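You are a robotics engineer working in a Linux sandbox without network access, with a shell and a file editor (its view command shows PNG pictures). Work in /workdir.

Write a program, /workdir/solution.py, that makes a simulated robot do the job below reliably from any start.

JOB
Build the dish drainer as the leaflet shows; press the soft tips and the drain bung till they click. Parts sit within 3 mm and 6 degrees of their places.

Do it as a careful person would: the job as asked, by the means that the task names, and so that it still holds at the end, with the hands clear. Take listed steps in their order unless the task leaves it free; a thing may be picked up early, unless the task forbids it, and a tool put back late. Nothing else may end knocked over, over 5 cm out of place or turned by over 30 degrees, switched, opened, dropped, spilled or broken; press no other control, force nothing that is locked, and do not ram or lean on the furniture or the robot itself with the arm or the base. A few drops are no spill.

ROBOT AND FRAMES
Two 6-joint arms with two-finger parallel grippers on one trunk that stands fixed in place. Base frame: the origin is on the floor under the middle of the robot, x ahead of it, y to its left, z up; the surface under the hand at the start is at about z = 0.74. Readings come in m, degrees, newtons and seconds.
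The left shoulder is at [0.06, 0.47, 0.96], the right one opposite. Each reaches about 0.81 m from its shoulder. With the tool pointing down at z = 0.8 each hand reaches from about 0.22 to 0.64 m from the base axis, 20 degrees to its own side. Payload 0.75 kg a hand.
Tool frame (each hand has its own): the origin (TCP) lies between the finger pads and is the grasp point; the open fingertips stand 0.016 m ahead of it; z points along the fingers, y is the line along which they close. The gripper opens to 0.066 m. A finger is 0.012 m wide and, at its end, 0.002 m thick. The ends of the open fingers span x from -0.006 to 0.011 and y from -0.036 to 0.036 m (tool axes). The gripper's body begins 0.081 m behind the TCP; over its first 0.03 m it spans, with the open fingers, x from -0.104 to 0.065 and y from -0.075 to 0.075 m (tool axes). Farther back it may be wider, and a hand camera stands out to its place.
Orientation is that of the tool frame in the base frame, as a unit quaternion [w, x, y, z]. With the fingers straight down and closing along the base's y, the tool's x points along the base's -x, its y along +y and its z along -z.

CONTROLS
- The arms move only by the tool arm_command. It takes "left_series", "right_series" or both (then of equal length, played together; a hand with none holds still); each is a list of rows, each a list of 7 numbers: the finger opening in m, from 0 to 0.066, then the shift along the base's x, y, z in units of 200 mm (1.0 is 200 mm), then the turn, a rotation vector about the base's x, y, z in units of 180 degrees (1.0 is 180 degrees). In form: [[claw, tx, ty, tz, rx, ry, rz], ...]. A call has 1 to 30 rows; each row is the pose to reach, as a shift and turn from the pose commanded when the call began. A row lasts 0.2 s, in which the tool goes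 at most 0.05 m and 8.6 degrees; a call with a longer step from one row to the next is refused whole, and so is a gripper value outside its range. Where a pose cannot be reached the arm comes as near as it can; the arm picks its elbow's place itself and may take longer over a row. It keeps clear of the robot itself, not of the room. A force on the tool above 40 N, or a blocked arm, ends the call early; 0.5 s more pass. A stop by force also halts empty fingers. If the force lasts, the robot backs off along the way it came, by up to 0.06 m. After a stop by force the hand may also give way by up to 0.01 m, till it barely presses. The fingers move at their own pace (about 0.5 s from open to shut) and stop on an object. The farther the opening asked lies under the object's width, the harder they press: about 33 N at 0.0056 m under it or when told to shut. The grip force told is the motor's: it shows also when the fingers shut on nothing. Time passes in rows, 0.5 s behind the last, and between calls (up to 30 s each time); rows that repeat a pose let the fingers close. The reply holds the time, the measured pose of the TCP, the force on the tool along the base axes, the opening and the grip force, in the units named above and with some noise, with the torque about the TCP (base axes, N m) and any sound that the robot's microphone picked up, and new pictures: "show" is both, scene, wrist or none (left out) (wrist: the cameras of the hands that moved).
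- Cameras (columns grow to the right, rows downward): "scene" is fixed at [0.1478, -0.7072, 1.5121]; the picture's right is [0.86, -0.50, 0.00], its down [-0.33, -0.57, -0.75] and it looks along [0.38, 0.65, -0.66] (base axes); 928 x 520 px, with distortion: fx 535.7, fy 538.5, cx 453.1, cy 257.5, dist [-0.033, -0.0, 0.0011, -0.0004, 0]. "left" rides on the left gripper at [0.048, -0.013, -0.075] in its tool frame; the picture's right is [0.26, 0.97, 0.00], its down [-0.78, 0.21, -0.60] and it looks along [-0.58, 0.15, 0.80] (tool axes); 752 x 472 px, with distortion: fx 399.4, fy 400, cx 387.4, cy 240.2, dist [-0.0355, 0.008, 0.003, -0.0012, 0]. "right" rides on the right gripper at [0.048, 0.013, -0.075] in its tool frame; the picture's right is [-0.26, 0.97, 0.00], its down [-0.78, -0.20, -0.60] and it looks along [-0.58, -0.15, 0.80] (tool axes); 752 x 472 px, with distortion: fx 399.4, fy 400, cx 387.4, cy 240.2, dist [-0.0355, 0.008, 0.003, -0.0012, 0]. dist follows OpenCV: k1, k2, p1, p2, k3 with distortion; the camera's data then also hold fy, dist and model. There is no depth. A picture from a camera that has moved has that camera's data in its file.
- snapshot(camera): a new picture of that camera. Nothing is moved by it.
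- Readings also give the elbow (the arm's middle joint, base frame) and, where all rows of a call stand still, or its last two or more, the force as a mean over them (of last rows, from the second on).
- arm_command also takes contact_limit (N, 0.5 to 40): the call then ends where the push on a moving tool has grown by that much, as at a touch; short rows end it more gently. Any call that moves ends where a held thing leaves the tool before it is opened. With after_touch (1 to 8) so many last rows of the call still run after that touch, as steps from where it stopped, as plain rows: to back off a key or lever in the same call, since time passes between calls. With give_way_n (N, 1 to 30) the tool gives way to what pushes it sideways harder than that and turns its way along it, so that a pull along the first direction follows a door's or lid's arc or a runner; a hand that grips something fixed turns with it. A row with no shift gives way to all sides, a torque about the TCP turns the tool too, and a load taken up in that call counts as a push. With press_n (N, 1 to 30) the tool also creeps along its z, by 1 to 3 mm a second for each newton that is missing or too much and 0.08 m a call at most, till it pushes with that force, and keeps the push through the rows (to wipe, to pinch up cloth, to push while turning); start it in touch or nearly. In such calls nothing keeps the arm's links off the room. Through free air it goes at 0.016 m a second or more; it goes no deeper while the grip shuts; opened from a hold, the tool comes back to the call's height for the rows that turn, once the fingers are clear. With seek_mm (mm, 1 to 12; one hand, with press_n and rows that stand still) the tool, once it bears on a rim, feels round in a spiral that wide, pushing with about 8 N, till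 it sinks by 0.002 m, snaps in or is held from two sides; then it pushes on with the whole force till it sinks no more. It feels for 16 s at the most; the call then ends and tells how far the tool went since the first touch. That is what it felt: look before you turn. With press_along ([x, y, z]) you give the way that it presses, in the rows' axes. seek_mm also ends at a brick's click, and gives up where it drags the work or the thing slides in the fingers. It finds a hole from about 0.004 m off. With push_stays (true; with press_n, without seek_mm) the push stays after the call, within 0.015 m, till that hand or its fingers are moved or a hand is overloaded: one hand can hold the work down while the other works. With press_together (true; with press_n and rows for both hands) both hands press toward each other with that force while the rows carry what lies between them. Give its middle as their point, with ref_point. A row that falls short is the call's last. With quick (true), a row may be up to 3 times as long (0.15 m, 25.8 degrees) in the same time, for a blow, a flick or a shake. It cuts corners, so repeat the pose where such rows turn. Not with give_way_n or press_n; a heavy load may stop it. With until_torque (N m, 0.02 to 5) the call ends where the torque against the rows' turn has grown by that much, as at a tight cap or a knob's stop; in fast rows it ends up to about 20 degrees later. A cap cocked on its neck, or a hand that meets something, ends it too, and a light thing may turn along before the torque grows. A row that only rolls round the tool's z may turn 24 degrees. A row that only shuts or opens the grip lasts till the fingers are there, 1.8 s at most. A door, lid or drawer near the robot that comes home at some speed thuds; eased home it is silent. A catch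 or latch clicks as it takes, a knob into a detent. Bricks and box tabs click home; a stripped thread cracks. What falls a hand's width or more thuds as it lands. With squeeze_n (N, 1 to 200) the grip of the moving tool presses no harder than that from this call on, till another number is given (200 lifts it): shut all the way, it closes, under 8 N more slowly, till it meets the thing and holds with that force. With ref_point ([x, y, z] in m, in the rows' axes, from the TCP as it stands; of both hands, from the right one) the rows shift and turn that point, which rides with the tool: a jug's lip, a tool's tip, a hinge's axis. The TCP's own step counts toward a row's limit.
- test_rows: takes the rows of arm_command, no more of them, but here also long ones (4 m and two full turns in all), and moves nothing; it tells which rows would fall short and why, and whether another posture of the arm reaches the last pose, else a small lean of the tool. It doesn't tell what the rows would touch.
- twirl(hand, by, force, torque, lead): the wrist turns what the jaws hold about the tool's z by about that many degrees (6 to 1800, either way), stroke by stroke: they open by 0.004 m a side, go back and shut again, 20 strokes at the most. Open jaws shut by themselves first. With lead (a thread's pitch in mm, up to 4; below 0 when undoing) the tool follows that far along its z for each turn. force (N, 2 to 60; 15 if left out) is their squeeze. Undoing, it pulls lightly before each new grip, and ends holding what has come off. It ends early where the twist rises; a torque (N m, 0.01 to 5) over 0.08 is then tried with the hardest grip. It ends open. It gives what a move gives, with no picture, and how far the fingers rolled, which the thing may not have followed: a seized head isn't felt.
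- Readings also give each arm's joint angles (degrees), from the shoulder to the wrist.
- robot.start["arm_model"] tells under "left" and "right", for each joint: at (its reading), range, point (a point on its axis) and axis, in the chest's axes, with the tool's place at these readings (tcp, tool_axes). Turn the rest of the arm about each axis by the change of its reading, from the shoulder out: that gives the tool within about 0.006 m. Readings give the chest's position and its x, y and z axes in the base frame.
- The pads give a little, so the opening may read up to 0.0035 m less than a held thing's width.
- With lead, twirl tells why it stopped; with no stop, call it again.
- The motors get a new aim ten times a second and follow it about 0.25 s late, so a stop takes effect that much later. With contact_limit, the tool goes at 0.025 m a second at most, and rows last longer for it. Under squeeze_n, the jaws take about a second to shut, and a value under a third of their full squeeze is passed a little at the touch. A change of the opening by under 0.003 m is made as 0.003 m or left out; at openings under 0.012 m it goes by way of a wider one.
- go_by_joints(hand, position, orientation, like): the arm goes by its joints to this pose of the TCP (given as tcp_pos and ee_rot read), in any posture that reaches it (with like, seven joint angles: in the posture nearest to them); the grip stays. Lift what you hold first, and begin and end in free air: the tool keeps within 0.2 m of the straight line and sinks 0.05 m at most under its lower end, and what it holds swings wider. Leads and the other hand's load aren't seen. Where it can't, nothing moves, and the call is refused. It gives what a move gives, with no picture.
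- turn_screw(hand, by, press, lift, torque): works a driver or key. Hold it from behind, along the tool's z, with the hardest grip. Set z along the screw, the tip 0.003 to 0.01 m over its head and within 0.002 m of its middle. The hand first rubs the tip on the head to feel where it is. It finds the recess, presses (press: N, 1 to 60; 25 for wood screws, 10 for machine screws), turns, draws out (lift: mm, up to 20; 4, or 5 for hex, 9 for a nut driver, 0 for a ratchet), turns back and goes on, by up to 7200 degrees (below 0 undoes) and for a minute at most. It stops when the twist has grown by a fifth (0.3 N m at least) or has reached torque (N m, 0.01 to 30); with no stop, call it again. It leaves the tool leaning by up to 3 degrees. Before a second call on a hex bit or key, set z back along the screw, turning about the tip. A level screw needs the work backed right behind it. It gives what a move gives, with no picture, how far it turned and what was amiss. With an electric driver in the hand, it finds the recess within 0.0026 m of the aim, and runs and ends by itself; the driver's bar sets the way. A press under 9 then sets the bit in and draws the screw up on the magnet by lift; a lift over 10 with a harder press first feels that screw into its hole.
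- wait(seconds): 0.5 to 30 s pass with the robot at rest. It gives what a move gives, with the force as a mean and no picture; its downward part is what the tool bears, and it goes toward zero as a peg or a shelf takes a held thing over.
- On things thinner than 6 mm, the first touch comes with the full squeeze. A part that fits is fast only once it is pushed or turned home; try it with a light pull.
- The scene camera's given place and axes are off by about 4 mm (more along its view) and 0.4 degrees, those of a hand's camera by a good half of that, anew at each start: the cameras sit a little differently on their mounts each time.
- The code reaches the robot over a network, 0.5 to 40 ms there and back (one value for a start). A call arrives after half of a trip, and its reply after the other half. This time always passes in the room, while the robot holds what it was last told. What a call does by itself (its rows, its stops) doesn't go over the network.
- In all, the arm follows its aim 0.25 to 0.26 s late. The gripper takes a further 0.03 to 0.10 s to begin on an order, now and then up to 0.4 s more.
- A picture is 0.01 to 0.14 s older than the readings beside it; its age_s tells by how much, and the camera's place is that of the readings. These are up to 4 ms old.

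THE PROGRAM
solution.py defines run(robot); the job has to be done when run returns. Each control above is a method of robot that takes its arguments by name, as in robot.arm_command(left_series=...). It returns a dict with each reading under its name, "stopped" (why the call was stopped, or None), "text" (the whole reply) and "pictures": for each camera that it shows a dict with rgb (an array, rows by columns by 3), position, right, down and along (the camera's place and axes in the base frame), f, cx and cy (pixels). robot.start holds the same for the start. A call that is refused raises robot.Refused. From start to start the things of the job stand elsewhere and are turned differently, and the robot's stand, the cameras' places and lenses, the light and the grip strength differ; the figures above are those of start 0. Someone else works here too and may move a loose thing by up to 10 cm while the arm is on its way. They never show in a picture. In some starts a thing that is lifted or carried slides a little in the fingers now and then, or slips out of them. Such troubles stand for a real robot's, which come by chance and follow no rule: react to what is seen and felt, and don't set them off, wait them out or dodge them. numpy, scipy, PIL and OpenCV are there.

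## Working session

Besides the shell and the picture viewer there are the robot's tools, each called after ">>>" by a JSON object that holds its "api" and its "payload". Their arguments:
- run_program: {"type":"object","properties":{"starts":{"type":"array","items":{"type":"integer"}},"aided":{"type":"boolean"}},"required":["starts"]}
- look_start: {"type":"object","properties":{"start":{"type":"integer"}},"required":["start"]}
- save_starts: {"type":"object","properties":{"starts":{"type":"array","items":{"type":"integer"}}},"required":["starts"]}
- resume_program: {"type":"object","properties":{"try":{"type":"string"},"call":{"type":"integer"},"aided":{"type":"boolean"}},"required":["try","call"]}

Start 0 reads:
time: 0.0
left_tcp_pos: [0.3094, 0.1735, 1.0786]
left_ee_rot: [-0.003, -0.001, 1.0, 0.004]
left_wrist_force: [-1.0, -0.1, -0.7]
left_ft_torque: [0.03, -0.03, 0.0]
left_width: 0.0659
left_grip_force: 0.0
left_joint angles: [50.0, 6.0, 0.0, 79.0, 0.0, 95.6, 50.0]
left_elbow: [0.118, 0.401, 1.252]
right_tcp_pos: [0.3399, -0.0994, 1.0243]
right_ee_rot: [-0.004, -0.002, 1.0, -0.005]
right_wrist_force: [-0.1, 0.0, -0.3]
right_ft_torque: [0.0, 0.0, 0.03]
right_width: 0.0659
right_grip_force: 0.0
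right_joint angles: [52.9, 21.8, 0.0, 66.8, 0.0, 92.1, 52.7]
right_elbow: [0.1611, -0.3371, 1.2161]
chest position: [0.0, -0.0, 0.96]
chest axes: [[1.0, 0.0004, 0.0], [-0.0004, 1.0, 0.0], [0.0, 0.0, 1.0]]
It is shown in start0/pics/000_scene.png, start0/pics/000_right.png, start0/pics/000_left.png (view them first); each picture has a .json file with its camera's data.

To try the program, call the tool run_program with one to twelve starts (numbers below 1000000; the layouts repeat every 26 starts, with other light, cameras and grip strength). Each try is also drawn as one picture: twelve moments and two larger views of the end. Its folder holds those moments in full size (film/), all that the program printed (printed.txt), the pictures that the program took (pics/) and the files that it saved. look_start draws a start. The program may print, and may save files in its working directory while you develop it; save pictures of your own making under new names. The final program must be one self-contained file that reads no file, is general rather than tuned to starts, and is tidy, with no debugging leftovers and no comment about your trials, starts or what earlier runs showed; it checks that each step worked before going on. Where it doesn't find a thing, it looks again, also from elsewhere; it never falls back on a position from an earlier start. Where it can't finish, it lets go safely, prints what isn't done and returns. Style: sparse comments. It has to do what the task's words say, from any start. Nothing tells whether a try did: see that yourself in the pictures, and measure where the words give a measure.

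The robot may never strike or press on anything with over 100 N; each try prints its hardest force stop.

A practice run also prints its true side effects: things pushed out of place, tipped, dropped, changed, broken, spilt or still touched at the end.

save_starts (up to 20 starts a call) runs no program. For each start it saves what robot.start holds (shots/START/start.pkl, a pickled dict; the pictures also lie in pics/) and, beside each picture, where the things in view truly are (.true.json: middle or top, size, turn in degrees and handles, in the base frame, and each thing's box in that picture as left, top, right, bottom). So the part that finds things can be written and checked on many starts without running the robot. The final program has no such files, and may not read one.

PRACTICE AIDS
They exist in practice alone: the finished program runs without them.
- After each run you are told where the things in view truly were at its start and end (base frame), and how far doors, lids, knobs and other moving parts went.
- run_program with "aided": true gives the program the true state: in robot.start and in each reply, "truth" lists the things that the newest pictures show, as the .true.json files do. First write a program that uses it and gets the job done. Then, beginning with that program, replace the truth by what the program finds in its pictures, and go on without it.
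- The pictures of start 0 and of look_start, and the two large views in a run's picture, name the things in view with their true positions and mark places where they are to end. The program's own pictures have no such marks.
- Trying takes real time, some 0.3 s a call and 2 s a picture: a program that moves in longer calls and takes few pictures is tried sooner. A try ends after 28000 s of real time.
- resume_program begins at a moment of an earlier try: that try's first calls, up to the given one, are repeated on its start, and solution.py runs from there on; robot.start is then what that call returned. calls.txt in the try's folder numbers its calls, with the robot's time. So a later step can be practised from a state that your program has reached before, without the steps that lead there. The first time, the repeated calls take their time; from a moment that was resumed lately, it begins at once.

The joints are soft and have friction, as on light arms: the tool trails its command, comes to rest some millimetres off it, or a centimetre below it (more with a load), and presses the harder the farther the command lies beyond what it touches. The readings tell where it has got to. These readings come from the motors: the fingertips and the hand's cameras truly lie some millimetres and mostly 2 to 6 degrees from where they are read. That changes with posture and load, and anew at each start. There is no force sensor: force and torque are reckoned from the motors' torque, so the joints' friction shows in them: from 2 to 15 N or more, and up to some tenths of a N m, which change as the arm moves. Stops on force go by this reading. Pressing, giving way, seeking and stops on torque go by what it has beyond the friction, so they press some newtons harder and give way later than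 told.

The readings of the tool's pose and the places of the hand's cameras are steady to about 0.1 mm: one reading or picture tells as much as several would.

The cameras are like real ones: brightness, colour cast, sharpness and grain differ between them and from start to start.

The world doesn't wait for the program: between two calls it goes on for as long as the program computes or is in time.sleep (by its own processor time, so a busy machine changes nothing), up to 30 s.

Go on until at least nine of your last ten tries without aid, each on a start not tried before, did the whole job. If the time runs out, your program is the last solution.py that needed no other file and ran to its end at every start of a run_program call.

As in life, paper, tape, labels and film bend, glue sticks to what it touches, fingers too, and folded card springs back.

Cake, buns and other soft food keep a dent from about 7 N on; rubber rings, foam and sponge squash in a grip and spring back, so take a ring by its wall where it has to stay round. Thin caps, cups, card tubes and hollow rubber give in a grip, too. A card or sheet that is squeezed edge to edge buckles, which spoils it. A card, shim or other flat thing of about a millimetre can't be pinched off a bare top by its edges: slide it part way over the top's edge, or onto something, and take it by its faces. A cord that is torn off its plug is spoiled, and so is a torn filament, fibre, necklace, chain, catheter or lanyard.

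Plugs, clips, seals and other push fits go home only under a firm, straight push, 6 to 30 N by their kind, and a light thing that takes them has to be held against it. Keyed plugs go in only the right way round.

```bash
cd /workdir; ls -laR . | head -50; for f in start0/pics/*.json; do echo $f; cat $f; echo; done; nproc; free -g; python3 -c "import cv2, numpy, scipy; print(cv2.__version__, numpy.__version__, scipy.__version__)"; pip list 2>/dev/null
```

```text
.:
total 16
drwxr-xr-x  4 agent agent 4096 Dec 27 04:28 .
drwxr-xr-x 22 root  root  4096 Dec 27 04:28 ..
drwxr-xr-x  2 agent agent 4096 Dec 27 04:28 pics
drwxr-xr-x  3 agent agent 4096 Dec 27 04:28 start0

./pics:
total 8
drwxr-xr-x 2 agent agent 4096 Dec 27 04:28 .
drwxr-xr-x 4 agent agent 4096 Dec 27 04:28 ..

./start0:
total 12
drwxr-xr-x 3 agent agent 4096 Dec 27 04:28 .
drwxr-xr-x 4 agent agent 4096 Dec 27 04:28 ..
drwxr-xr-x 2 agent agent 4096 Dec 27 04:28 pics

./start0/pics:
total 1520
drwxr-xr-x 2 agent agent   4096 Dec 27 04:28 .
drwxr-xr-x 3 agent agent   4096 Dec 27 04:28 ..
-rw-r--r-- 1 agent agent    275 Jan  1  1970 000_left.json
-rw-r--r-- 1 agent agent 457739 Jan  1  1970 000_left.png
-rw-r--r-- 1 agent agent    276 Jan  1  1970 000_right.json
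-rw-r--r-- 1 agent agent 406320 Jan  1  1970 000_right.png
-rw-r--r-- 1 agent agent    274 Jan  1  1970 000_scene.json
-rw-r--r-- 1 agent agent 667183 Jan  1  1970 000_scene.png
start0/pics/000_left.json
{"position": [0.2612, 0.1595, 1.1548], "right": [-0.2563, 0.9666, 0.0098], "down": [0.7784, 0.2004, 0.5949], "along": [0.5731, 0.1601, -0.8037], "f": 399.4, "cx": 387.4, "cy": 240.2, "fy": 400.0, "dist": [-0.0355, 0.008, 0.003, -0.0012, 0], "model": "radial", "age_s": 0.027}
start0/pics/000_right.json
{"position": [0.2926, -0.0869, 1.0993], "right": [0.2525, 0.9676, -0.0101], "down": [0.7806, -0.1975, 0.593], "along": [0.5718, -0.1576, -0.8052], "f": 399.4, "cx": 387.4, "cy": 240.2, "fy": 400.0, "dist": [-0.0355, 0.008, 0.003, -0.0012, 0], "model": "radial", "age_s": 0.02}
start0/pics/000_scene.json
{"position": [0.1478, -0.7072, 1.5121], "right": [0.8645, -0.5026, 0.0], "down": [-0.3336, -0.5738, -0.748], "along": [0.3759, 0.6466, -0.6637], "f": 535.7, "cx": 453.1, "cy": 257.5, "fy": 538.5, "dist": [-0.033, -0.0, 0.0011, -0.0004, 0], "model": "radial", "age_s": 0.034}
2
               total        used        free      shared  buff/cache   available
Mem:               3           0           3           0           0           3
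Swap:              0           0           0
4.12.0 2.3.5 1.16.1
```

View /workdir/start0/pics/000_scene.png

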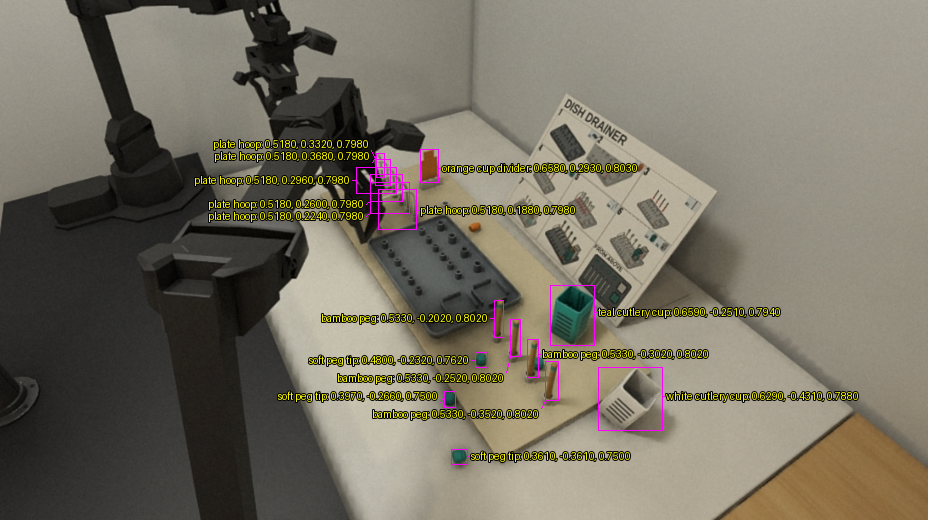

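View /workdir/start0/pics/000_right.png

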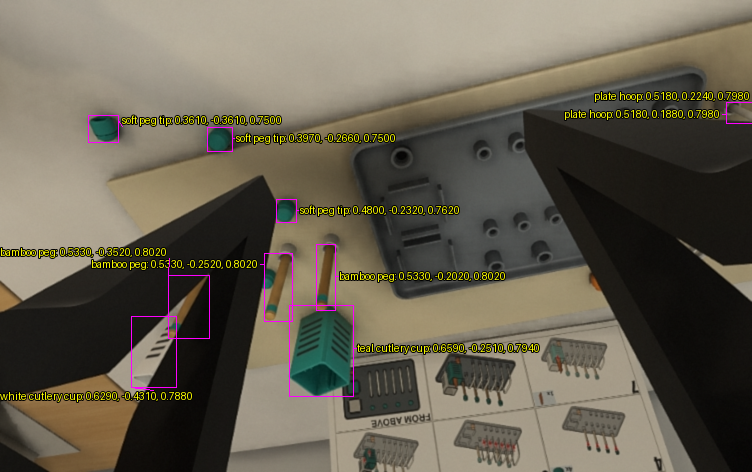

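View /workdir/start0/pics/000_left.png

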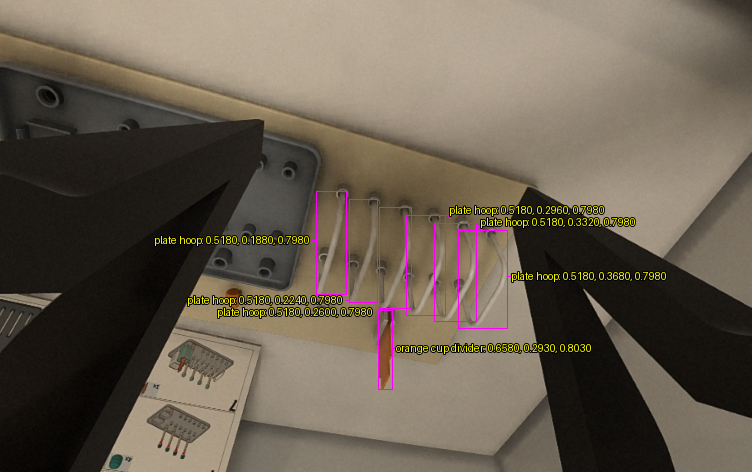

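>>> {"api": "save_starts", "payload": {"starts": [0,1,2,3,4,5,6,7,8,9,10,11,12]}}

```text
shots/0: start.pkl, pics/000_scene.true.json, pics/000_right.true.json, pics/000_left.true.json
shots/1: start.pkl, pics/000_scene.true.json, pics/000_right.true.json, pics/000_left.true.json
shots/2: start.pkl, pics/000_scene.true.json, pics/000_right.true.json, pics/000_left.true.json
shots/3: start.pkl, pics/000_scene.true.json, pics/000_right.true.json, pics/000_left.true.json
shots/4: start.pkl, pics/000_scene.true.json, pics/000_right.true.json, pics/000_left.true.json
shots/5: start.pkl, pics/000_scene.true.json, pics/000_right.true.json, pics/000_left.true.json
shots/6: start.pkl, pics/000_scene.true.json, pics/000_right.true.json, pics/000_left.true.json
shots/7: start.pkl, pics/000_scene.true.json, pics/000_right.true.json, pics/000_left.true.json
shots/8: start.pkl, pics/000_scene.true.json, pics/000_right.true.json, pics/000_left.true.json
shots/9: start.pkl, pics/000_scene.true.json, pics/000_right.true.json, pics/000_left.true.json
shots/10: start.pkl, pics/000_scene.true.json, pics/000_right.true.json, pics/000_left.true.json
shots/11: start.pkl, pics/000_scene.true.json, pics/000_right.true.json, pics/000_left.true.json
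shots/12: start.pkl, pics/000_scene.true.json, pics/000_right.true.json, pics/000_left.true.json
```

>>> {"api": "look_start", "payload": {"start": 1}}

```text
time: 0.0
left_tcp_pos: [0.3401, 0.2435, 1.0694]
left_ee_rot: [-0.004, 0.0, 1.0, 0.003]
left_wrist_force: [-0.1, 0.2, 1.0]
left_ft_torque: [-0.03, -0.05, -0.03]
left_width: 0.0661
left_grip_force: 0.0
left_joint angles: [38.9, 0.6, 0.0, 87.6, 0.1, 92.4, 38.9]
left_elbow: [0.109, 0.4312, 1.2588]
right_tcp_pos: [0.3616, -0.6694, 0.973]
right_ee_rot: [-0.015, 0.001, 1.0, 0.01]
right_wrist_force: [0.1, -1.2, -0.1]
right_ft_torque: [0.01, 0.0, -0.01]
right_width: 0.0661
right_grip_force: 0.1
right_joint angles: [-33.4, 4.0, 0.0, 102.0, -0.1, 76.1, -33.4]
right_elbow: [0.127, -0.5141, 1.2551]
chest position: [-0.0, 0.0001, 0.96]
chest axes: [[1.0, 0.0, 0.0], [0.0, 1.0, 0.0], [0.0, 0.0, 1.0]]
pictures: runs/002_start1/pics/000_scene.png, runs/002_start1/pics/000_right.png, runs/002_start1/pics/000_left.png
```

```bash
cd /workdir; ls -R shots/0 runs; cat shots/0/pics/000_scene.true.json; echo; python3 -c "
import pickle
d=pickle.load(open('shots/0/start.pkl','rb'))
for k,v in d.items():
    if k!='pictures': print(k, v)
for k,v in d['pictures'].items():
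    print(k, {a:(b if a!='rgb' else b.shape) for a,b in v.items()})
"
```

```text
runs:
002_start1

runs/002_start1:
pics

runs/002_start1/pics:
000_left.json
000_left.png
000_right.json
000_right.png
000_scene.json
000_scene.png

shots/0:
pics
start.pkl

shots/0/pics:
000_left.json
000_left.png
000_left.true.json
000_right.json
000_right.png
000_right.true.json
000_scene.json
000_scene.png
000_scene.true.json
{"time_s": 0.0, "things": [{"name": "plate hoop", "centre": [0.518, 0.368, 0.798], "size": [0.006, 0.097, 0.091], "yaw": -90.0, "tilt": 0, "foot_top_z": [0.752, 0.843], "box": [376, 153, 384, 177]}, {"name": "plate hoop", "centre": [0.518, 0.332, 0.798], "size": [0.006, 0.097, 0.091], "yaw": -90.0, "tilt": 0, "foot_top_z": [0.752, 0.843], "box": [375, 159, 390, 185]}, {"name": "plate hoop", "centre": [0.518, 0.296, 0.798], "size": [0.006, 0.097, 0.091], "yaw": -90.0, "tilt": 0, "foot_top_z": [0.752, 0.843], "box": [356, 167, 396, 193]}, {"name": "plate hoop", "centre": [0.518, 0.26, 0.798], "size": [0.006, 0.097, 0.091], "yaw": -90.0, "tilt": 0, "foot_top_z": [0.752, 0.843], "box": [370, 174, 402, 201]}, {"name": "plate hoop", "centre": [0.518, 0.224, 0.798], "size": [0.006, 0.097, 0.091], "yaw": -90.0, "tilt": 0, "foot_top_z": [0.752, 0.843], "box": [370, 182, 409, 213]}, {"name": "plate hoop", "centre": [0.518, 0.188, 0.798], "size": [0.006, 0.097, 0.091], "yaw": -90.0, "tilt": 0, "foot_top_z": [0.752, 0.843], "box": [378, 189, 416, 229]}, {"name": "bamboo peg", "centre": [0.533, -0.202, 0.802], "size": [0.01, 0.01, 0.1], "yaw": 90.0, "tilt": 0, "foot_top_z": [0.752, 0.852], "box": [494, 300, 503, 337]}, {"name": "bamboo peg", "centre": [0.533, -0.252, 0.802], "size": [0.01, 0.01, 0.1], "yaw": 90.0, "tilt": 0, "foot_top_z": [0.752, 0.852], "box": [510, 319, 520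, 356]}, {"name": "bamboo peg", "centre": [0.533, -0.302, 0.802], "size": [0.01, 0.01, 0.1], "yaw": 90.0, "tilt": 0, "foot_top_z": [0.752, 0.852], "box": [527, 339, 538, 377]}, {"name": "bamboo peg", "centre": [0.533, -0.352, 0.802], "size": [0.01, 0.01, 0.1], "yaw": 90.0, "tilt": 0, "foot_top_z": [0.752, 0.852], "box": [545, 361, 558, 400]}, {"name": "white cutlery cup", "centre": [0.629, -0.431, 0.788], "size": [0.052, 0.052, 0.085], "yaw": -73.0, "tilt": 16, "foot_top_z": [0.74, 0.836], "box": [598, 367, 662, 430]}, {"name": "teal cutlery cup", "centre": [0.659, -0.251, 0.794], "size": [0.052, 0.052, 0.085], "yaw": 108.0, "tilt": 0, "foot_top_z": [0.752, 0.837], "box": [550, 285, 594, 345]}, {"name": "orange cup divider", "centre": [0.658, 0.293, 0.803], "size": [0.003, 0.044, 0.102], "yaw": -90.0, "tilt": 0, "foot_top_z": [0.752, 0.854], "box": [420, 149, 438, 182]}, {"name": "soft peg tip", "centre": [0.361, -0.361, 0.75], "size": [0.018, 0.018, 0.02], "yaw": -105.0, "tilt": 90, "foot_top_z": [0.737, 0.762], "box": [451, 449, 467, 464]}, {"name": "soft peg tip", "centre": [0.397, -0.266, 0.75], "size": [0.018, 0.018, 0.02], "yaw": -93.0, "tilt": 0, "foot_top_z": [0.74, 0.76], "box": [444, 391, 455, 407]}, {"name": "soft peg tip", "centre": [0.48, -0.232, 0.762], "size": [0.018, 0.018, 0.02], "yaw": 151.0, "tilt": 0, "foot_top_z": [0.752, 0.772], "box": [475, 352, 487, 367]}]}
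stopped None
text time: 0.0
left_tcp_pos: [0.3094, 0.1735, 1.0786]
left_ee_rot: [-0.003, -0.001, 1.0, 0.004]
left_wrist_force: [-1.0, -0.1, -0.7]
left_ft_torque: [0.03, -0.03, 0.0]
left_width: 0.0659
left_grip_force: 0.0
left_joint angles: [50.0, 6.0, 0.0, 79.0, 0.0, 95.6, 50.0]
left_elbow: [0.118, 0.401, 1.252]
right_tcp_pos: [0.3399, -0.0994, 1.0243]
right_ee_rot: [-0.004, -0.002, 1.0, -0.005]
right_wrist_force: [-0.1, 0.0, -0.3]
right_ft_torque: [0.0, 0.0, 0.03]
right_width: 0.0659
right_grip_force: 0.0
right_joint angles: [52.9, 21.8, 0.0, 66.8, 0.0, 92.1, 52.7]
right_elbow: [0.1611, -0.3371, 1.2161]
chest position: [0.0, -0.0, 0.96]
chest axes: [[1.0, 0.0004, 0.0], [-0.0004, 1.0, 0.0], [0.0, 0.0, 1.0]]
time 0.0
left_tcp_pos [0.3094, 0.1735, 1.0786]
left_ee_rot [-0.003, -0.001, 1.0, 0.004]
left_wrist_force [-1.0, -0.1, -0.7]
left_ft_torque [0.03, -0.03, 0.0]
left_width 0.0659
left_grip_force 0.0
left_joint angles [50.0, 6.0, 0.0, 79.0, 0.0, 95.6, 50.0]
left_elbow [0.118, 0.401, 1.252]
right_tcp_pos [0.3399, -0.0994, 1.0243]
right_ee_rot [-0.004, -0.002, 1.0, -0.005]
right_wrist_force [-0.1, 0.0, -0.3]
right_ft_torque [0.0, 0.0, 0.03]
right_width 0.0659
right_grip_force 0.0
right_joint angles [52.9, 21.8, 0.0, 66.8, 0.0, 92.1, 52.7]
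right_elbow [0.1611, -0.3371, 1.2161]
chest position [0.0, -0.0, 0.96]
chest axes [[1.0, 0.0004, 0.0], [-0.0004, 1.0, 0.0], [0.0, 0.0, 1.0]]
arm_model {'left': {'at': [50.0, 6.01, 0.0, 78.97, -0.04, 95.59, 49.98], 'range': [[-175.0, 175.0], [-104.0, 70.0], [0.0, 0.0], [2.0, 178.0], [-175.0, 175.0], [-105.0, 126.0], [-175.0, 175.0]], 'point': [[0.06, 0.47, -0.048], [0.06, 0.47, 0.0], [0.06, 0.47, 0.0], [0.1183, 0.4006, 0.2921], [0.2463, 0.248, 0.3096], [0.3104, 0.1717, 0.3184], [0.3097, 0.1725, 0.2137]], 'axis': [[0.0, 0.0, -1.0], [0.766, 0.6428, 0.0], [0.0, 0.0, 0.0], [0.766, 0.6428, 0.0], [-0.6403, 0.7631, -0.0876], [0.766, 0.6429, 0.0007], [0.0058, -0.0079, 1.0]], 'slides': [False, False, False, False, False, False, False], 'tcp': [0.3093, 0.1732, 0.1187], 'tool_axes': [[-1.0, -0.0006, 0.005], [-0.0006, 1.0, 0.0079], [-0.005, 0.0079, -1.0]]}, 'right': {'at': [52.92, 21.79, 0.0, 66.77, 0.03, 92.13, 52.66], 'range': [[-175.0, 175.0], [-104.0, 70.0], [0.0, 0.0], [2.0, 178.0], [-175.0, 175.0], [-105.0, 126.0], [-175.0, 175.0]], 'point': [[0.06, -0.47, -0.0481], [0.06, -0.47, 0.0], [0.06, -0.47, 0.0], [0.1605, -0.3371, 0.2565], [0.281, -0.1775, 0.2615], [0.3413, -0.0978, 0.264], [0.3405, -0.0988, 0.1593]], 'axis': [[0.0, 0.0, 1.0], [-0.7978, 0.6029, 0.0], [0.0, 0.0, 0.0], [-0.7978, 0.6029, 0.0], [0.6027, 0.7976, 0.0252], [-0.7978, 0.6029, 0.0005], [-0.0076, -0.0093, -0.9999]], 'slides': [False, False, False, False, False, False, False], 'tcp': [0.3398, -0.0997, 0.0643], 'tool_axes': [[-1.0, -0.0037, 0.0069], [-0.0038, 1.0, -0.0093], [-0.0068, -0.0093, -0.9999]]}}
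scene {'position': array([ 0.1478, -0.7072,  1.5121]), 'right': array([ 0.8645, -0.5026,  0.    ]), 'down': array([-0.3336, -0.5738, -0.748 ]), 'along': array([ 0.3759,  0.6466, -0.6637]), 'f': 535.7, 'cx': 453.1, 'cy': 257.5, 'fy': 538.5, 'dist': array([-0.033 , -0.    ,  0.0011, -0.0004,  0.    ]), 'model': 'radial', 'age_s': 0.034, 'rgb': (520, 928, 3)}
right {'position': array([ 0.2926, -0.0869,  1.0993]), 'right': array([ 0.2525,  0.9676, -0.0101]), 'down': array([ 0.7806, -0.1975,  0.593 ]), 'along': array([ 0.5718, -0.1576, -0.8052]), 'f': 399.4, 'cx': 387.4, 'cy': 240.2, 'fy': 400.0, 'dist': array([-0.0355,  0.008 ,  0.003 , -0.0012,  0.    ]), 'model': 'radial', 'age_s': 0.02, 'rgb': (472, 752, 3)}
left {'position': array([0.2612, 0.1595, 1.1548]), 'right': array([-0.2563,  0.9666,  0.0098]), 'down': array([0.7784, 0.2004, 0.5949]), 'along': array([ 0.5731,  0.1601, -0.8037]), 'f': 399.4, 'cx': 387.4, 'cy': 240.2, 'fy': 400.0, 'dist': array([-0.0355,  0.008 ,  0.003 , -0.0012,  0.    ]), 'model': 'radial', 'age_s': 0.027, 'rgb': (472, 752, 3)}
```

View /workdir/runs/002_start1/pics/000_scene.png

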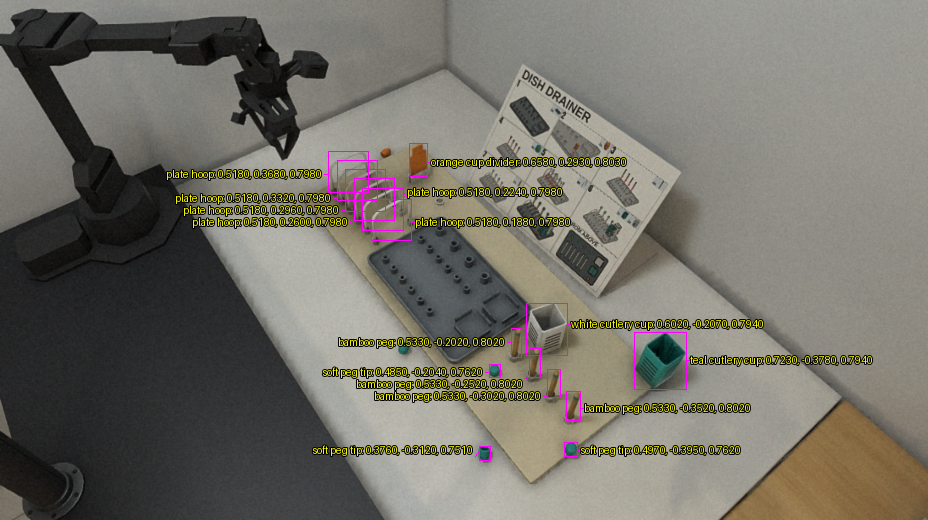

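```bash
cd /workdir; mkdir -p v; cat > mk.py <<'E'
import cv2,pickle,numpy as np,sys
ims=[]
for s in range(12):
    d=pickle.load(open(f'shots/{s}/start.pkl','rb'))
    im=d['pictures']['scene']['rgb'][:,:,::-1][40:520,250:800].copy()
    cv2.putText(im,str(s),(5,25),0,1,(0,0,255),2)
    ims.append(im)
cv2.imwrite('v/a.png',np.vstack([np.hstack(ims[i:i+3]) for i in (0,3)]))
cv2.imwrite('v/b.png',np.vstack([np.hstack(ims[i:i+3]) for i in (6,9)]))
E
python3 mk.py
python3 - <<'E'
import json
for s in range(13):
    print('start',s)
    seen=set()
    for c in ('scene','left','right'):
        for t in json.load(open(f'/workdir/shots/{s}/pics/000_{c}.true.json'))['things']:
            k=(t['name'],tuple(t['centre']))
            if k in seen: continue
            seen.add(k)
            if t['name'] in('plate hoop','bamboo peg') and s>3: continue
            print('  ',t['name'],t['centre'],t['size'],t['yaw'],t['tilt'],t['foot_top_z'], {a:b for a,b in t.items() if a not in('name','centre','size','yaw','tilt','foot_top_z','box')} or '')
E
```

```text
start 0
   plate hoop [0.518, 0.368, 0.798] [0.006, 0.097, 0.091] -90.0 0 [0.752, 0.843] 
   plate hoop [0.518, 0.332, 0.798] [0.006, 0.097, 0.091] -90.0 0 [0.752, 0.843] 
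   plate hoop [0.518, 0.296, 0.798] [0.006, 0.097, 0.091] -90.0 0 [0.752, 0.843] 
   plate hoop [0.518, 0.26, 0.798] [0.006, 0.097, 0.091] -90.0 0 [0.752, 0.843] 
   plate hoop [0.518, 0.224, 0.798] [0.006, 0.097, 0.091] -90.0 0 [0.752, 0.843] 
   plate hoop [0.518, 0.188, 0.798] [0.006, 0.097, 0.091] -90.0 0 [0.752, 0.843] 
   bamboo peg [0.533, -0.202, 0.802] [0.01, 0.01, 0.1] 90.0 0 [0.752, 0.852] 
   bamboo peg [0.533, -0.252, 0.802] [0.01, 0.01, 0.1] 90.0 0 [0.752, 0.852] 
   bamboo peg [0.533, -0.302, 0.802] [0.01, 0.01, 0.1] 90.0 0 [0.752, 0.852] 
   bamboo peg [0.533, -0.352, 0.802] [0.01, 0.01, 0.1] 90.0 0 [0.752, 0.852] 
   white cutlery cup [0.629, -0.431, 0.788] [0.052, 0.052, 0.085] -73.0 16 [0.74, 0.836] 
   teal cutlery cup [0.659, -0.251, 0.794] [0.052, 0.052, 0.085] 108.0 0 [0.752, 0.837] 
   orange cup divider [0.658, 0.293, 0.803] [0.003, 0.044, 0.102] -90.0 0 [0.752, 0.854] 
   soft peg tip [0.361, -0.361, 0.75] [0.018, 0.018, 0.02] -105.0 90 [0.737, 0.762] 
   soft peg tip [0.397, -0.266, 0.75] [0.018, 0.018, 0.02] -93.0 0 [0.74, 0.76] 
   soft peg tip [0.48, -0.232, 0.762] [0.018, 0.018, 0.02] 151.0 0 [0.752, 0.772] 
start 1
   plate hoop [0.518, 0.368, 0.798] [0.006, 0.097, 0.091] -90.0 0 [0.752, 0.843] 
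   plate hoop [0.518, 0.332, 0.798] [0.006, 0.097, 0.091] -90.0 0 [0.752, 0.843] 
   plate hoop [0.518, 0.296, 0.798] [0.006, 0.097, 0.091] -90.0 0 [0.752, 0.843] 
   plate hoop [0.518, 0.26, 0.798] [0.006, 0.097, 0.091] -90.0 0 [0.752, 0.843] 
   plate hoop [0.518, 0.224, 0.798] [0.006, 0.097, 0.091] -90.0 0 [0.752, 0.843] 
   plate hoop [0.518, 0.188, 0.798] [0.006, 0.097, 0.091] -90.0 0 [0.752, 0.843] 
   bamboo peg [0.533, -0.202, 0.802] [0.01, 0.01, 0.1] 90.0 0 [0.752, 0.852] 
   bamboo peg [0.533, -0.252, 0.802] [0.01, 0.01, 0.1] 90.0 0 [0.752, 0.852] 
   bamboo peg [0.533, -0.302, 0.802] [0.01, 0.01, 0.1] 90.0 0 [0.752, 0.852] 
   bamboo peg [0.533, -0.352, 0.802] [0.01, 0.01, 0.1] 90.0 0 [0.752, 0.852] 
   white cutlery cup [0.602, -0.207, 0.794] [0.052, 0.052, 0.085] 165.0 0 [0.752, 0.837] 
   teal cutlery cup [0.723, -0.378, 0.794] [0.052, 0.052, 0.085] 86.0 0 [0.752, 0.837] 
   orange cup divider [0.658, 0.293, 0.803] [0.003, 0.044, 0.102] -90.0 0 [0.752, 0.854] 
   soft peg tip [0.376, -0.312, 0.751] [0.018, 0.018, 0.02] -54.0 139 [0.736, 0.765] 
   soft peg tip [0.485, -0.204, 0.762] [0.018, 0.018, 0.02] -37.0 0 [0.752, 0.772] 
   soft peg tip [0.497, -0.395, 0.762] [0.018, 0.018, 0.02] 104.0 0 [0.752, 0.772] 
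start 2
   plate hoop [0.518, 0.368, 0.798] [0.006, 0.097, 0.091] -90.0 0 [0.752, 0.843] 
   plate hoop [0.518, 0.332, 0.798] [0.006, 0.097, 0.091] -90.0 0 [0.752, 0.843] 
   plate hoop [0.518, 0.296, 0.798] [0.006, 0.097, 0.091] -90.0 0 [0.752, 0.843] 
   plate hoop [0.518, 0.26, 0.798] [0.006, 0.097, 0.091] -90.0 0 [0.752, 0.843] 
   plate hoop [0.518, 0.224, 0.798] [0.006, 0.097, 0.091] -90.0 0 [0.752, 0.843] 
   plate hoop [0.518, 0.188, 0.798] [0.006, 0.097, 0.091] -90.0 0 [0.752, 0.843] 
   bamboo peg [0.533, -0.202, 0.802] [0.01, 0.01, 0.1] 90.0 0 [0.752, 0.852] 
   bamboo peg [0.533, -0.252, 0.802] [0.01, 0.01, 0.1] 90.0 0 [0.752, 0.852] 
   bamboo peg [0.533, -0.302, 0.802] [0.01, 0.01, 0.1] 90.0 0 [0.752, 0.852] 
   bamboo peg [0.533, -0.352, 0.802] [0.01, 0.01, 0.1] 90.0 0 [0.752, 0.852] 
   white cutlery cup [0.599, -0.213, 0.794] [0.052, 0.052, 0.085] 127.0 0 [0.752, 0.837] 
   teal cutlery cup [0.711, -0.349, 0.794] [0.052, 0.052, 0.085] 149.0 0 [0.752, 0.837] 
   orange cup divider [0.658, 0.293, 0.803] [0.003, 0.044, 0.102] -90.0 0 [0.752, 0.854] 
   soft peg tip [0.492, -0.238, 0.762] [0.018, 0.018, 0.02] -104.0 0 [0.752, 0.772] 
   soft peg tip [0.396, -0.254, 0.75] [0.018, 0.018, 0.02] -18.0 0 [0.74, 0.76] 
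   soft peg tip [0.397, -0.167, 0.75] [0.018, 0.018, 0.02] -115.0 0 [0.74, 0.76] 
start 3
   plate hoop [0.518, 0.368, 0.798] [0.006, 0.097, 0.091] -90.0 0 [0.752, 0.843] 
   plate hoop [0.518, 0.332, 0.798] [0.006, 0.097, 0.091] -90.0 0 [0.752, 0.843] 
   plate hoop [0.518, 0.296, 0.798] [0.006, 0.097, 0.091] -90.0 0 [0.752, 0.843] 
   plate hoop [0.518, 0.26, 0.798] [0.006, 0.097, 0.091] -90.0 0 [0.752, 0.843] 
   plate hoop [0.518, 0.224, 0.798] [0.006, 0.097, 0.091] -90.0 0 [0.752, 0.843] 
   plate hoop [0.518, 0.188, 0.798] [0.006, 0.097, 0.091] -90.0 0 [0.752, 0.843] 
   bamboo peg [0.533, -0.202, 0.802] [0.01, 0.01, 0.1] 90.0 0 [0.752, 0.852] 
   bamboo peg [0.533, -0.252, 0.802] [0.01, 0.01, 0.1] 90.0 0 [0.752, 0.852] 
   bamboo peg [0.533, -0.302, 0.802] [0.01, 0.01, 0.1] 90.0 0 [0.752, 0.852] 
   bamboo peg [0.533, -0.352, 0.802] [0.01, 0.01, 0.1] 90.0 0 [0.752, 0.852] 
   white cutlery cup [0.719, -0.273, 0.794] [0.052, 0.052, 0.085] 73.0 0 [0.752, 0.837] 
   teal cutlery cup [0.71, -0.355, 0.794] [0.052, 0.052, 0.085] -142.0 0 [0.752, 0.837] 
   orange cup divider [0.658, 0.293, 0.803] [0.003, 0.044, 0.102] -90.0 0 [0.752, 0.854] 
   soft peg tip [0.588, -0.382, 0.762] [0.018, 0.018, 0.02] 25.0 0 [0.752, 0.772] 
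   soft peg tip [0.396, 0.0, 0.75] [0.018, 0.018, 0.02] -24.0 0 [0.74, 0.76] 
   soft peg tip [0.502, -0.216, 0.762] [0.018, 0.018, 0.02] 87.0 0 [0.752, 0.772] 
start 4
   white cutlery cup [0.763, -0.246, 0.782] [0.052, 0.052, 0.085] 11.0 0 [0.74, 0.825] 
   teal cutlery cup [0.695, -0.369, 0.794] [0.052, 0.052, 0.085] 103.0 0 [0.752, 0.837] 
   orange cup divider [0.658, 0.293, 0.803] [0.003, 0.044, 0.102] -90.0 0 [0.752, 0.854] 
   soft peg tip [0.413, -0.278, 0.762] [0.018, 0.018, 0.02] 3.0 0 [0.752, 0.772] 
   soft peg tip [0.386, -0.32, 0.749] [0.018, 0.018, 0.02] 70.0 90 [0.737, 0.762] 
   soft peg tip [0.394, -0.211, 0.75] [0.018, 0.018, 0.02] -50.0 0 [0.74, 0.76] 
start 5
   white cutlery cup [0.652, -0.196, 0.794] [0.052, 0.052, 0.085] -84.0 0 [0.752, 0.837] 
   teal cutlery cup [0.686, -0.286, 0.794] [0.052, 0.052, 0.085] 146.0 0 [0.752, 0.837] 
   orange cup divider [0.658, 0.293, 0.803] [0.003, 0.044, 0.102] -90.0 0 [0.752, 0.854] 
   soft peg tip [0.582, -0.244, 0.762] [0.018, 0.018, 0.02] -151.0 0 [0.752, 0.772] 
   soft peg tip [0.446, -0.454, 0.749] [0.018, 0.018, 0.02] 39.0 90 [0.74, 0.758] 
   soft peg tip [0.382, -0.136, 0.75] [0.018, 0.018, 0.02] 104.0 90 [0.737, 0.762] 
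start 6
   white cutlery cup [0.665, -0.152, 0.794] [0.052, 0.052, 0.085] -143.0 0 [0.752, 0.837] 
   teal cutlery cup [0.725, -0.236, 0.794] [0.052, 0.052, 0.085] 166.0 0 [0.752, 0.837] 
   orange cup divider [0.658, 0.343, 0.803] [0.003, 0.044, 0.102] -90.0 0 [0.752, 0.854] 
   soft peg tip [0.477, -0.28, 0.762] [0.018, 0.018, 0.02] -180.0 0 [0.752, 0.772] 
   soft peg tip [0.571, -0.3, 0.762] [0.018, 0.018, 0.02] 172.0 0 [0.752, 0.772] 
   soft peg tip [0.446, -0.187, 0.762] [0.018, 0.018, 0.02] -21.0 0 [0.752, 0.772] 
start 7
   white cutlery cup [0.691, -0.075, 0.794] [0.052, 0.052, 0.085] -47.0 0 [0.752, 0.837] 
   teal cutlery cup [0.752, -0.338, 0.79] [0.052, 0.052, 0.085] 58.0 14 [0.74, 0.84] 
   orange cup divider [0.658, 0.293, 0.803] [0.003, 0.044, 0.102] -90.0 0 [0.752, 0.854] 
   soft peg tip [0.571, -0.355, 0.762] [0.018, 0.018, 0.02] -128.0 0 [0.752, 0.772] 
   soft peg tip [0.578, -0.455, 0.75] [0.018, 0.018, 0.02] 18.0 90 [0.737, 0.763] 
   soft peg tip [0.409, -0.253, 0.762] [0.018, 0.018, 0.02] -132.0 0 [0.752, 0.772] 
start 8
   white cutlery cup [0.656, -0.196, 0.794] [0.052, 0.052, 0.085] -175.0 0 [0.752, 0.837] 
   teal cutlery cup [0.665, -0.384, 0.794] [0.052, 0.052, 0.085] -113.0 0 [0.752, 0.837] 
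   orange cup divider [0.658, 0.293, 0.803] [0.003, 0.044, 0.102] -90.0 0 [0.752, 0.854] 
   soft peg tip [0.565, -0.318, 0.762] [0.018, 0.018, 0.02] -9.0 0 [0.752, 0.772] 
   soft peg tip [0.561, -0.385, 0.762] [0.018, 0.018, 0.02] 84.0 0 [0.752, 0.772] 
   soft peg tip [0.574, -0.264, 0.762] [0.018, 0.018, 0.02] -36.0 0 [0.752, 0.772] 
start 9
   white cutlery cup [0.63, -0.319, 0.794] [0.052, 0.052, 0.085] 76.0 0 [0.752, 0.837] 
   teal cutlery cup [0.608, -0.43, 0.782] [0.052, 0.052, 0.085] -17.0 0 [0.74, 0.825] 
   orange cup divider [0.658, 0.293, 0.803] [0.003, 0.044, 0.102] -90.0 0 [0.752, 0.854] 
   soft peg tip [0.398, -0.123, 0.75] [0.018, 0.018, 0.02] 132.0 0 [0.74, 0.76] 
   soft peg tip [0.397, -0.237, 0.75] [0.018, 0.018, 0.02] 3.0 0 [0.74, 0.76] 
   soft peg tip [0.569, -0.308, 0.762] [0.018, 0.018, 0.02] 127.0 0 [0.752, 0.772] 
start 10
   white cutlery cup [0.614, -0.27, 0.794] [0.052, 0.052, 0.085] -104.0 0 [0.752, 0.837] 
   teal cutlery cup [0.611, -0.373, 0.794] [0.052, 0.052, 0.085] -164.0 0 [0.752, 0.837] 
   orange cup divider [0.658, 0.293, 0.803] [0.003, 0.044, 0.102] -90.0 0 [0.752, 0.854] 
   soft peg tip [0.432, -0.249, 0.762] [0.018, 0.018, 0.02] -96.0 0 [0.752, 0.772] 
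   soft peg tip [0.417, -0.362, 0.762] [0.018, 0.018, 0.02] 108.0 0 [0.752, 0.772] 
   soft peg tip [0.495, -0.21, 0.762] [0.018, 0.018, 0.02] 54.0 0 [0.752, 0.772] 
start 11
   white cutlery cup [0.711, -0.271, 0.794] [0.052, 0.052, 0.085] -77.0 0 [0.752, 0.837] 
   teal cutlery cup [0.699, -0.381, 0.794] [0.052, 0.052, 0.085] -171.0 0 [0.752, 0.837] 
   orange cup divider [0.658, 0.293, 0.803] [0.003, 0.044, 0.102] -90.0 0 [0.752, 0.854] 
   soft peg tip [0.395, -0.093, 0.75] [0.018, 0.018, 0.02] -179.0 0 [0.74, 0.76] 
   soft peg tip [0.415, -0.407, 0.75] [0.018, 0.018, 0.02] -90.0 0 [0.74, 0.76] 
   soft peg tip [0.48, -0.242, 0.762] [0.018, 0.018, 0.02] 157.0 0 [0.752, 0.772] 
start 12
   white cutlery cup [0.681, -0.201, 0.794] [0.052, 0.052, 0.085] -108.0 0 [0.752, 0.837] 
   teal cutlery cup [0.693, -0.105, 0.794] [0.052, 0.052, 0.085] 62.0 0 [0.752, 0.837] 
   orange cup divider [0.658, 0.293, 0.803] [0.003, 0.044, 0.102] -90.0 0 [0.752, 0.854] 
   soft peg tip [0.398, -0.141, 0.75] [0.018, 0.018, 0.02] 62.0 0 [0.74, 0.76] 
   soft peg tip [0.495, -0.221, 0.762] [0.018, 0.018, 0.02] 152.0 0 [0.752, 0.772] 
   soft peg tip [0.585, -0.205, 0.762] [0.018, 0.018, 0.02] -130.0 0 [0.752, 0.772] 
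```

View /workdir/v/a.png

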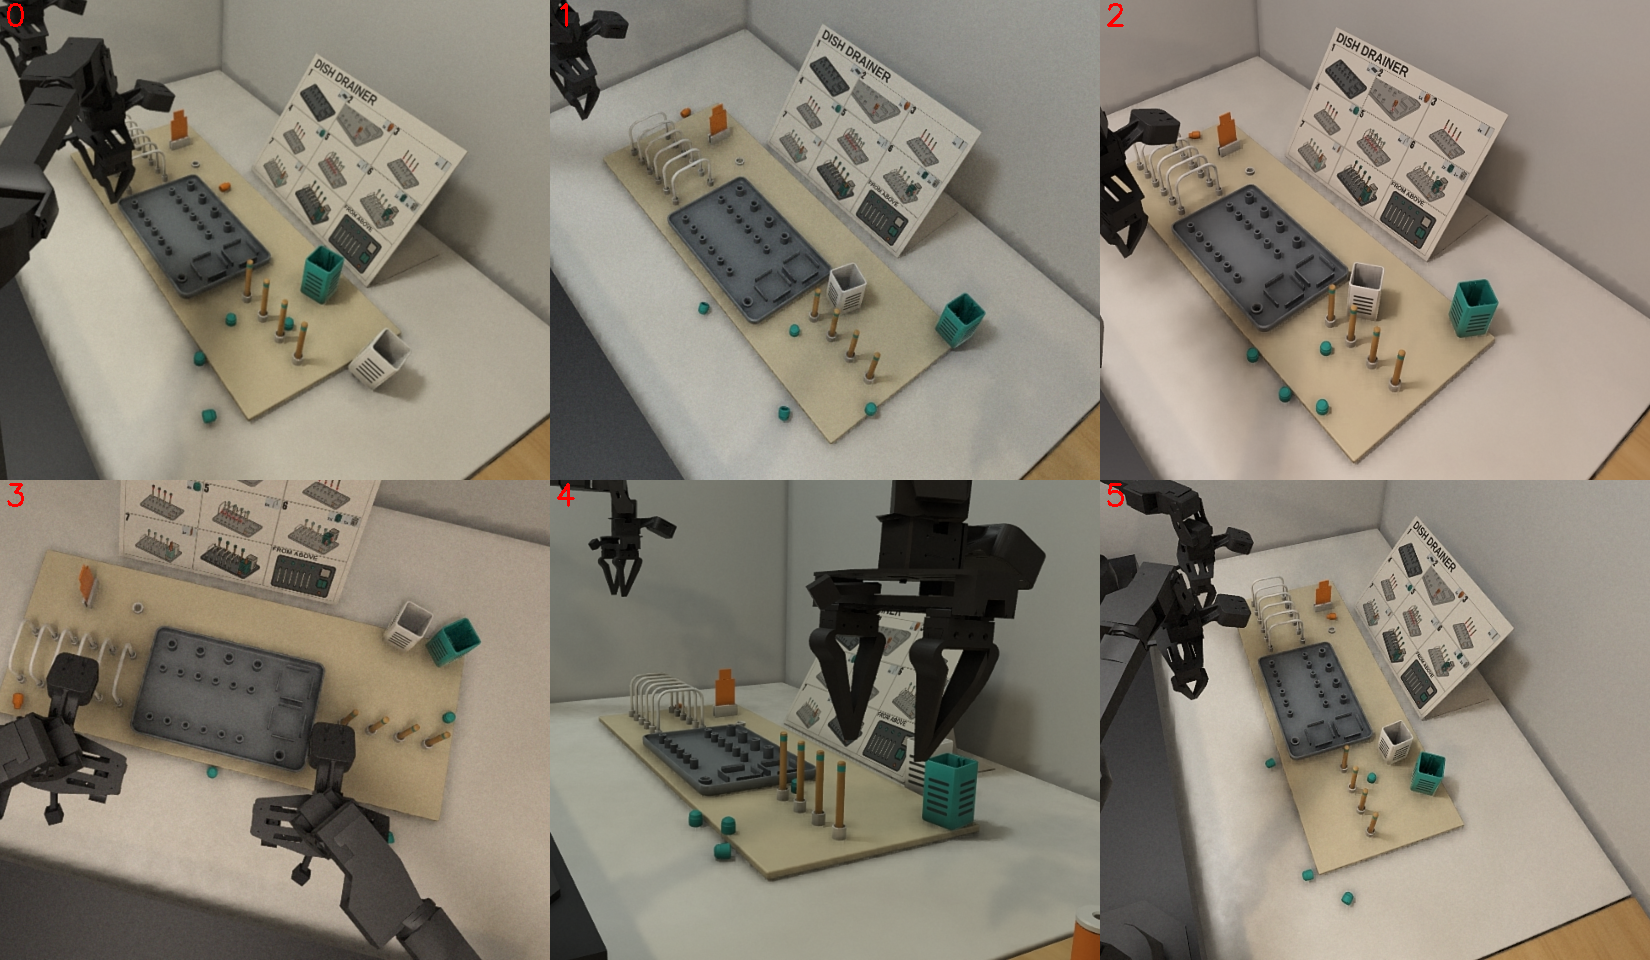

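View /workdir/v/b.png

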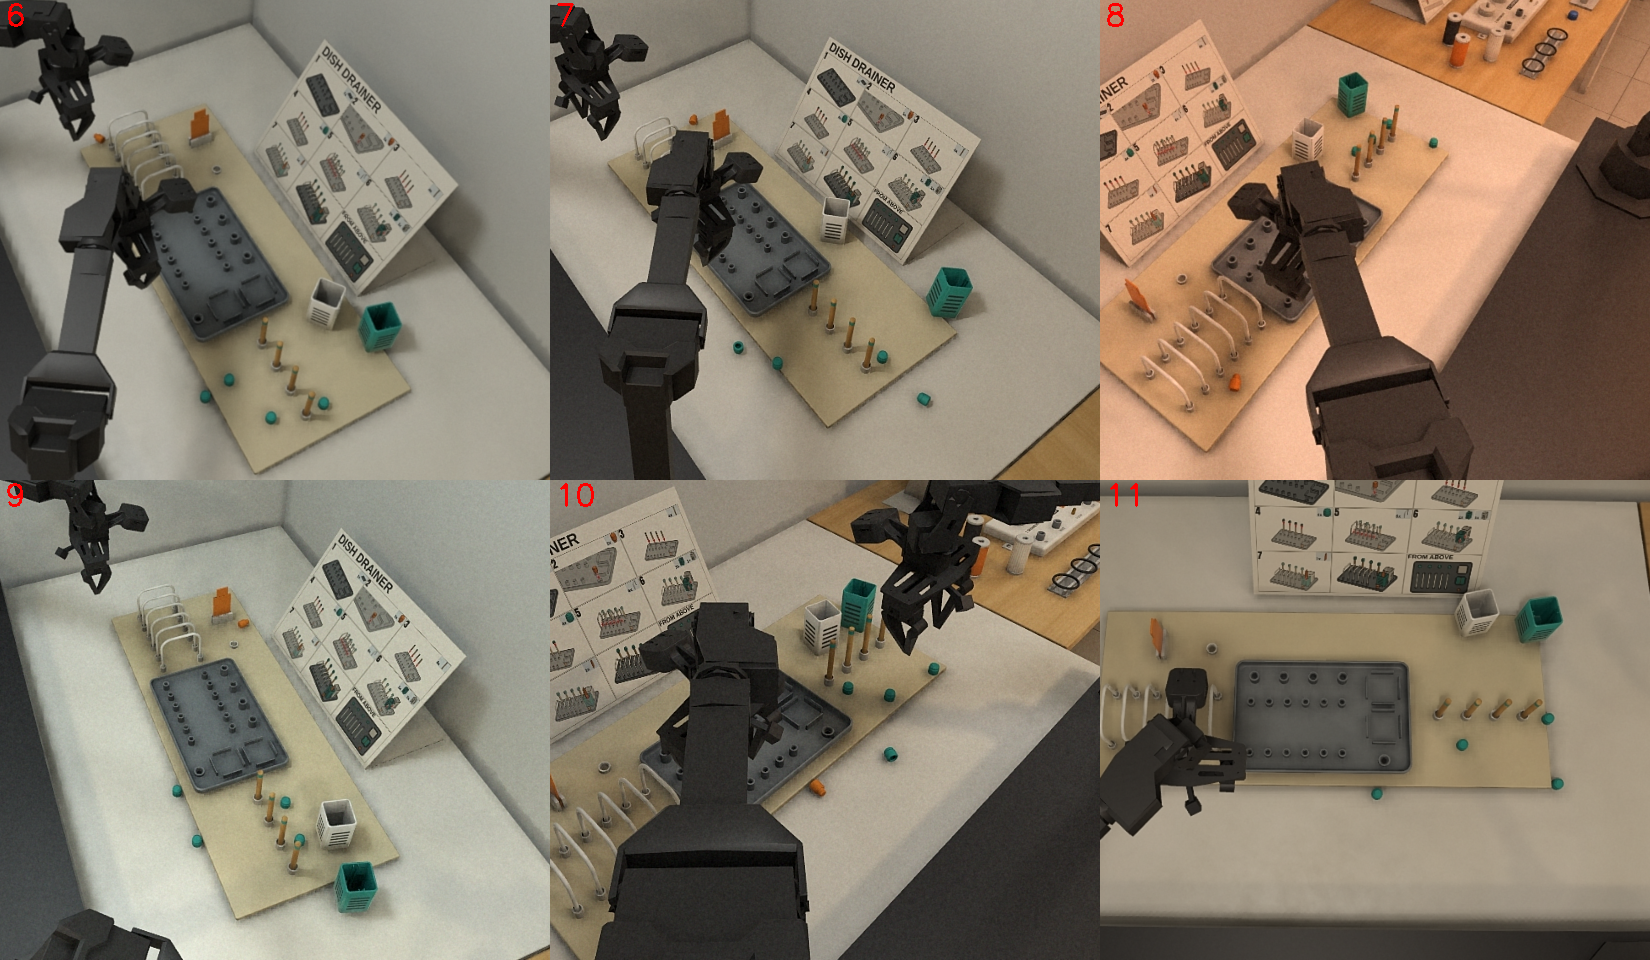

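>>> {"api": "save_starts", "payload": {"starts": [13,14,15,16,17,18,19,20,21,22,23,24,25]}}

```text
shots/13: start.pkl, pics/000_scene.true.json, pics/000_right.true.json, pics/000_left.true.json
shots/14: start.pkl, pics/000_scene.true.json, pics/000_right.true.json, pics/000_left.true.json
shots/15: start.pkl, pics/000_scene.true.json, pics/000_right.true.json, pics/000_left.true.json
shots/16: start.pkl, pics/000_scene.true.json, pics/000_right.true.json, pics/000_left.true.json
shots/17: start.pkl, pics/000_scene.true.json, pics/000_right.true.json, pics/000_left.true.json
shots/18: start.pkl, pics/000_scene.true.json, pics/000_right.true.json, pics/000_left.true.json
shots/19: start.pkl, pics/000_scene.true.json, pics/000_right.true.json, pics/000_left.true.json
shots/20: start.pkl, pics/000_scene.true.json, pics/000_right.true.json, pics/000_left.true.json
shots/21: start.pkl, pics/000_scene.true.json, pics/000_right.true.json, pics/000_left.true.json
shots/22: start.pkl, pics/000_scene.true.json, pics/000_right.true.json, pics/000_left.true.json
shots/23: start.pkl, pics/000_scene.true.json, pics/000_right.true.json, pics/000_left.true.json
shots/24: start.pkl, pics/000_scene.true.json, pics/000_right.true.json, pics/000_left.true.json
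shots/25: start.pkl, pics/000_scene.true.json, pics/000_right.true.json, pics/000_left.true.json
```

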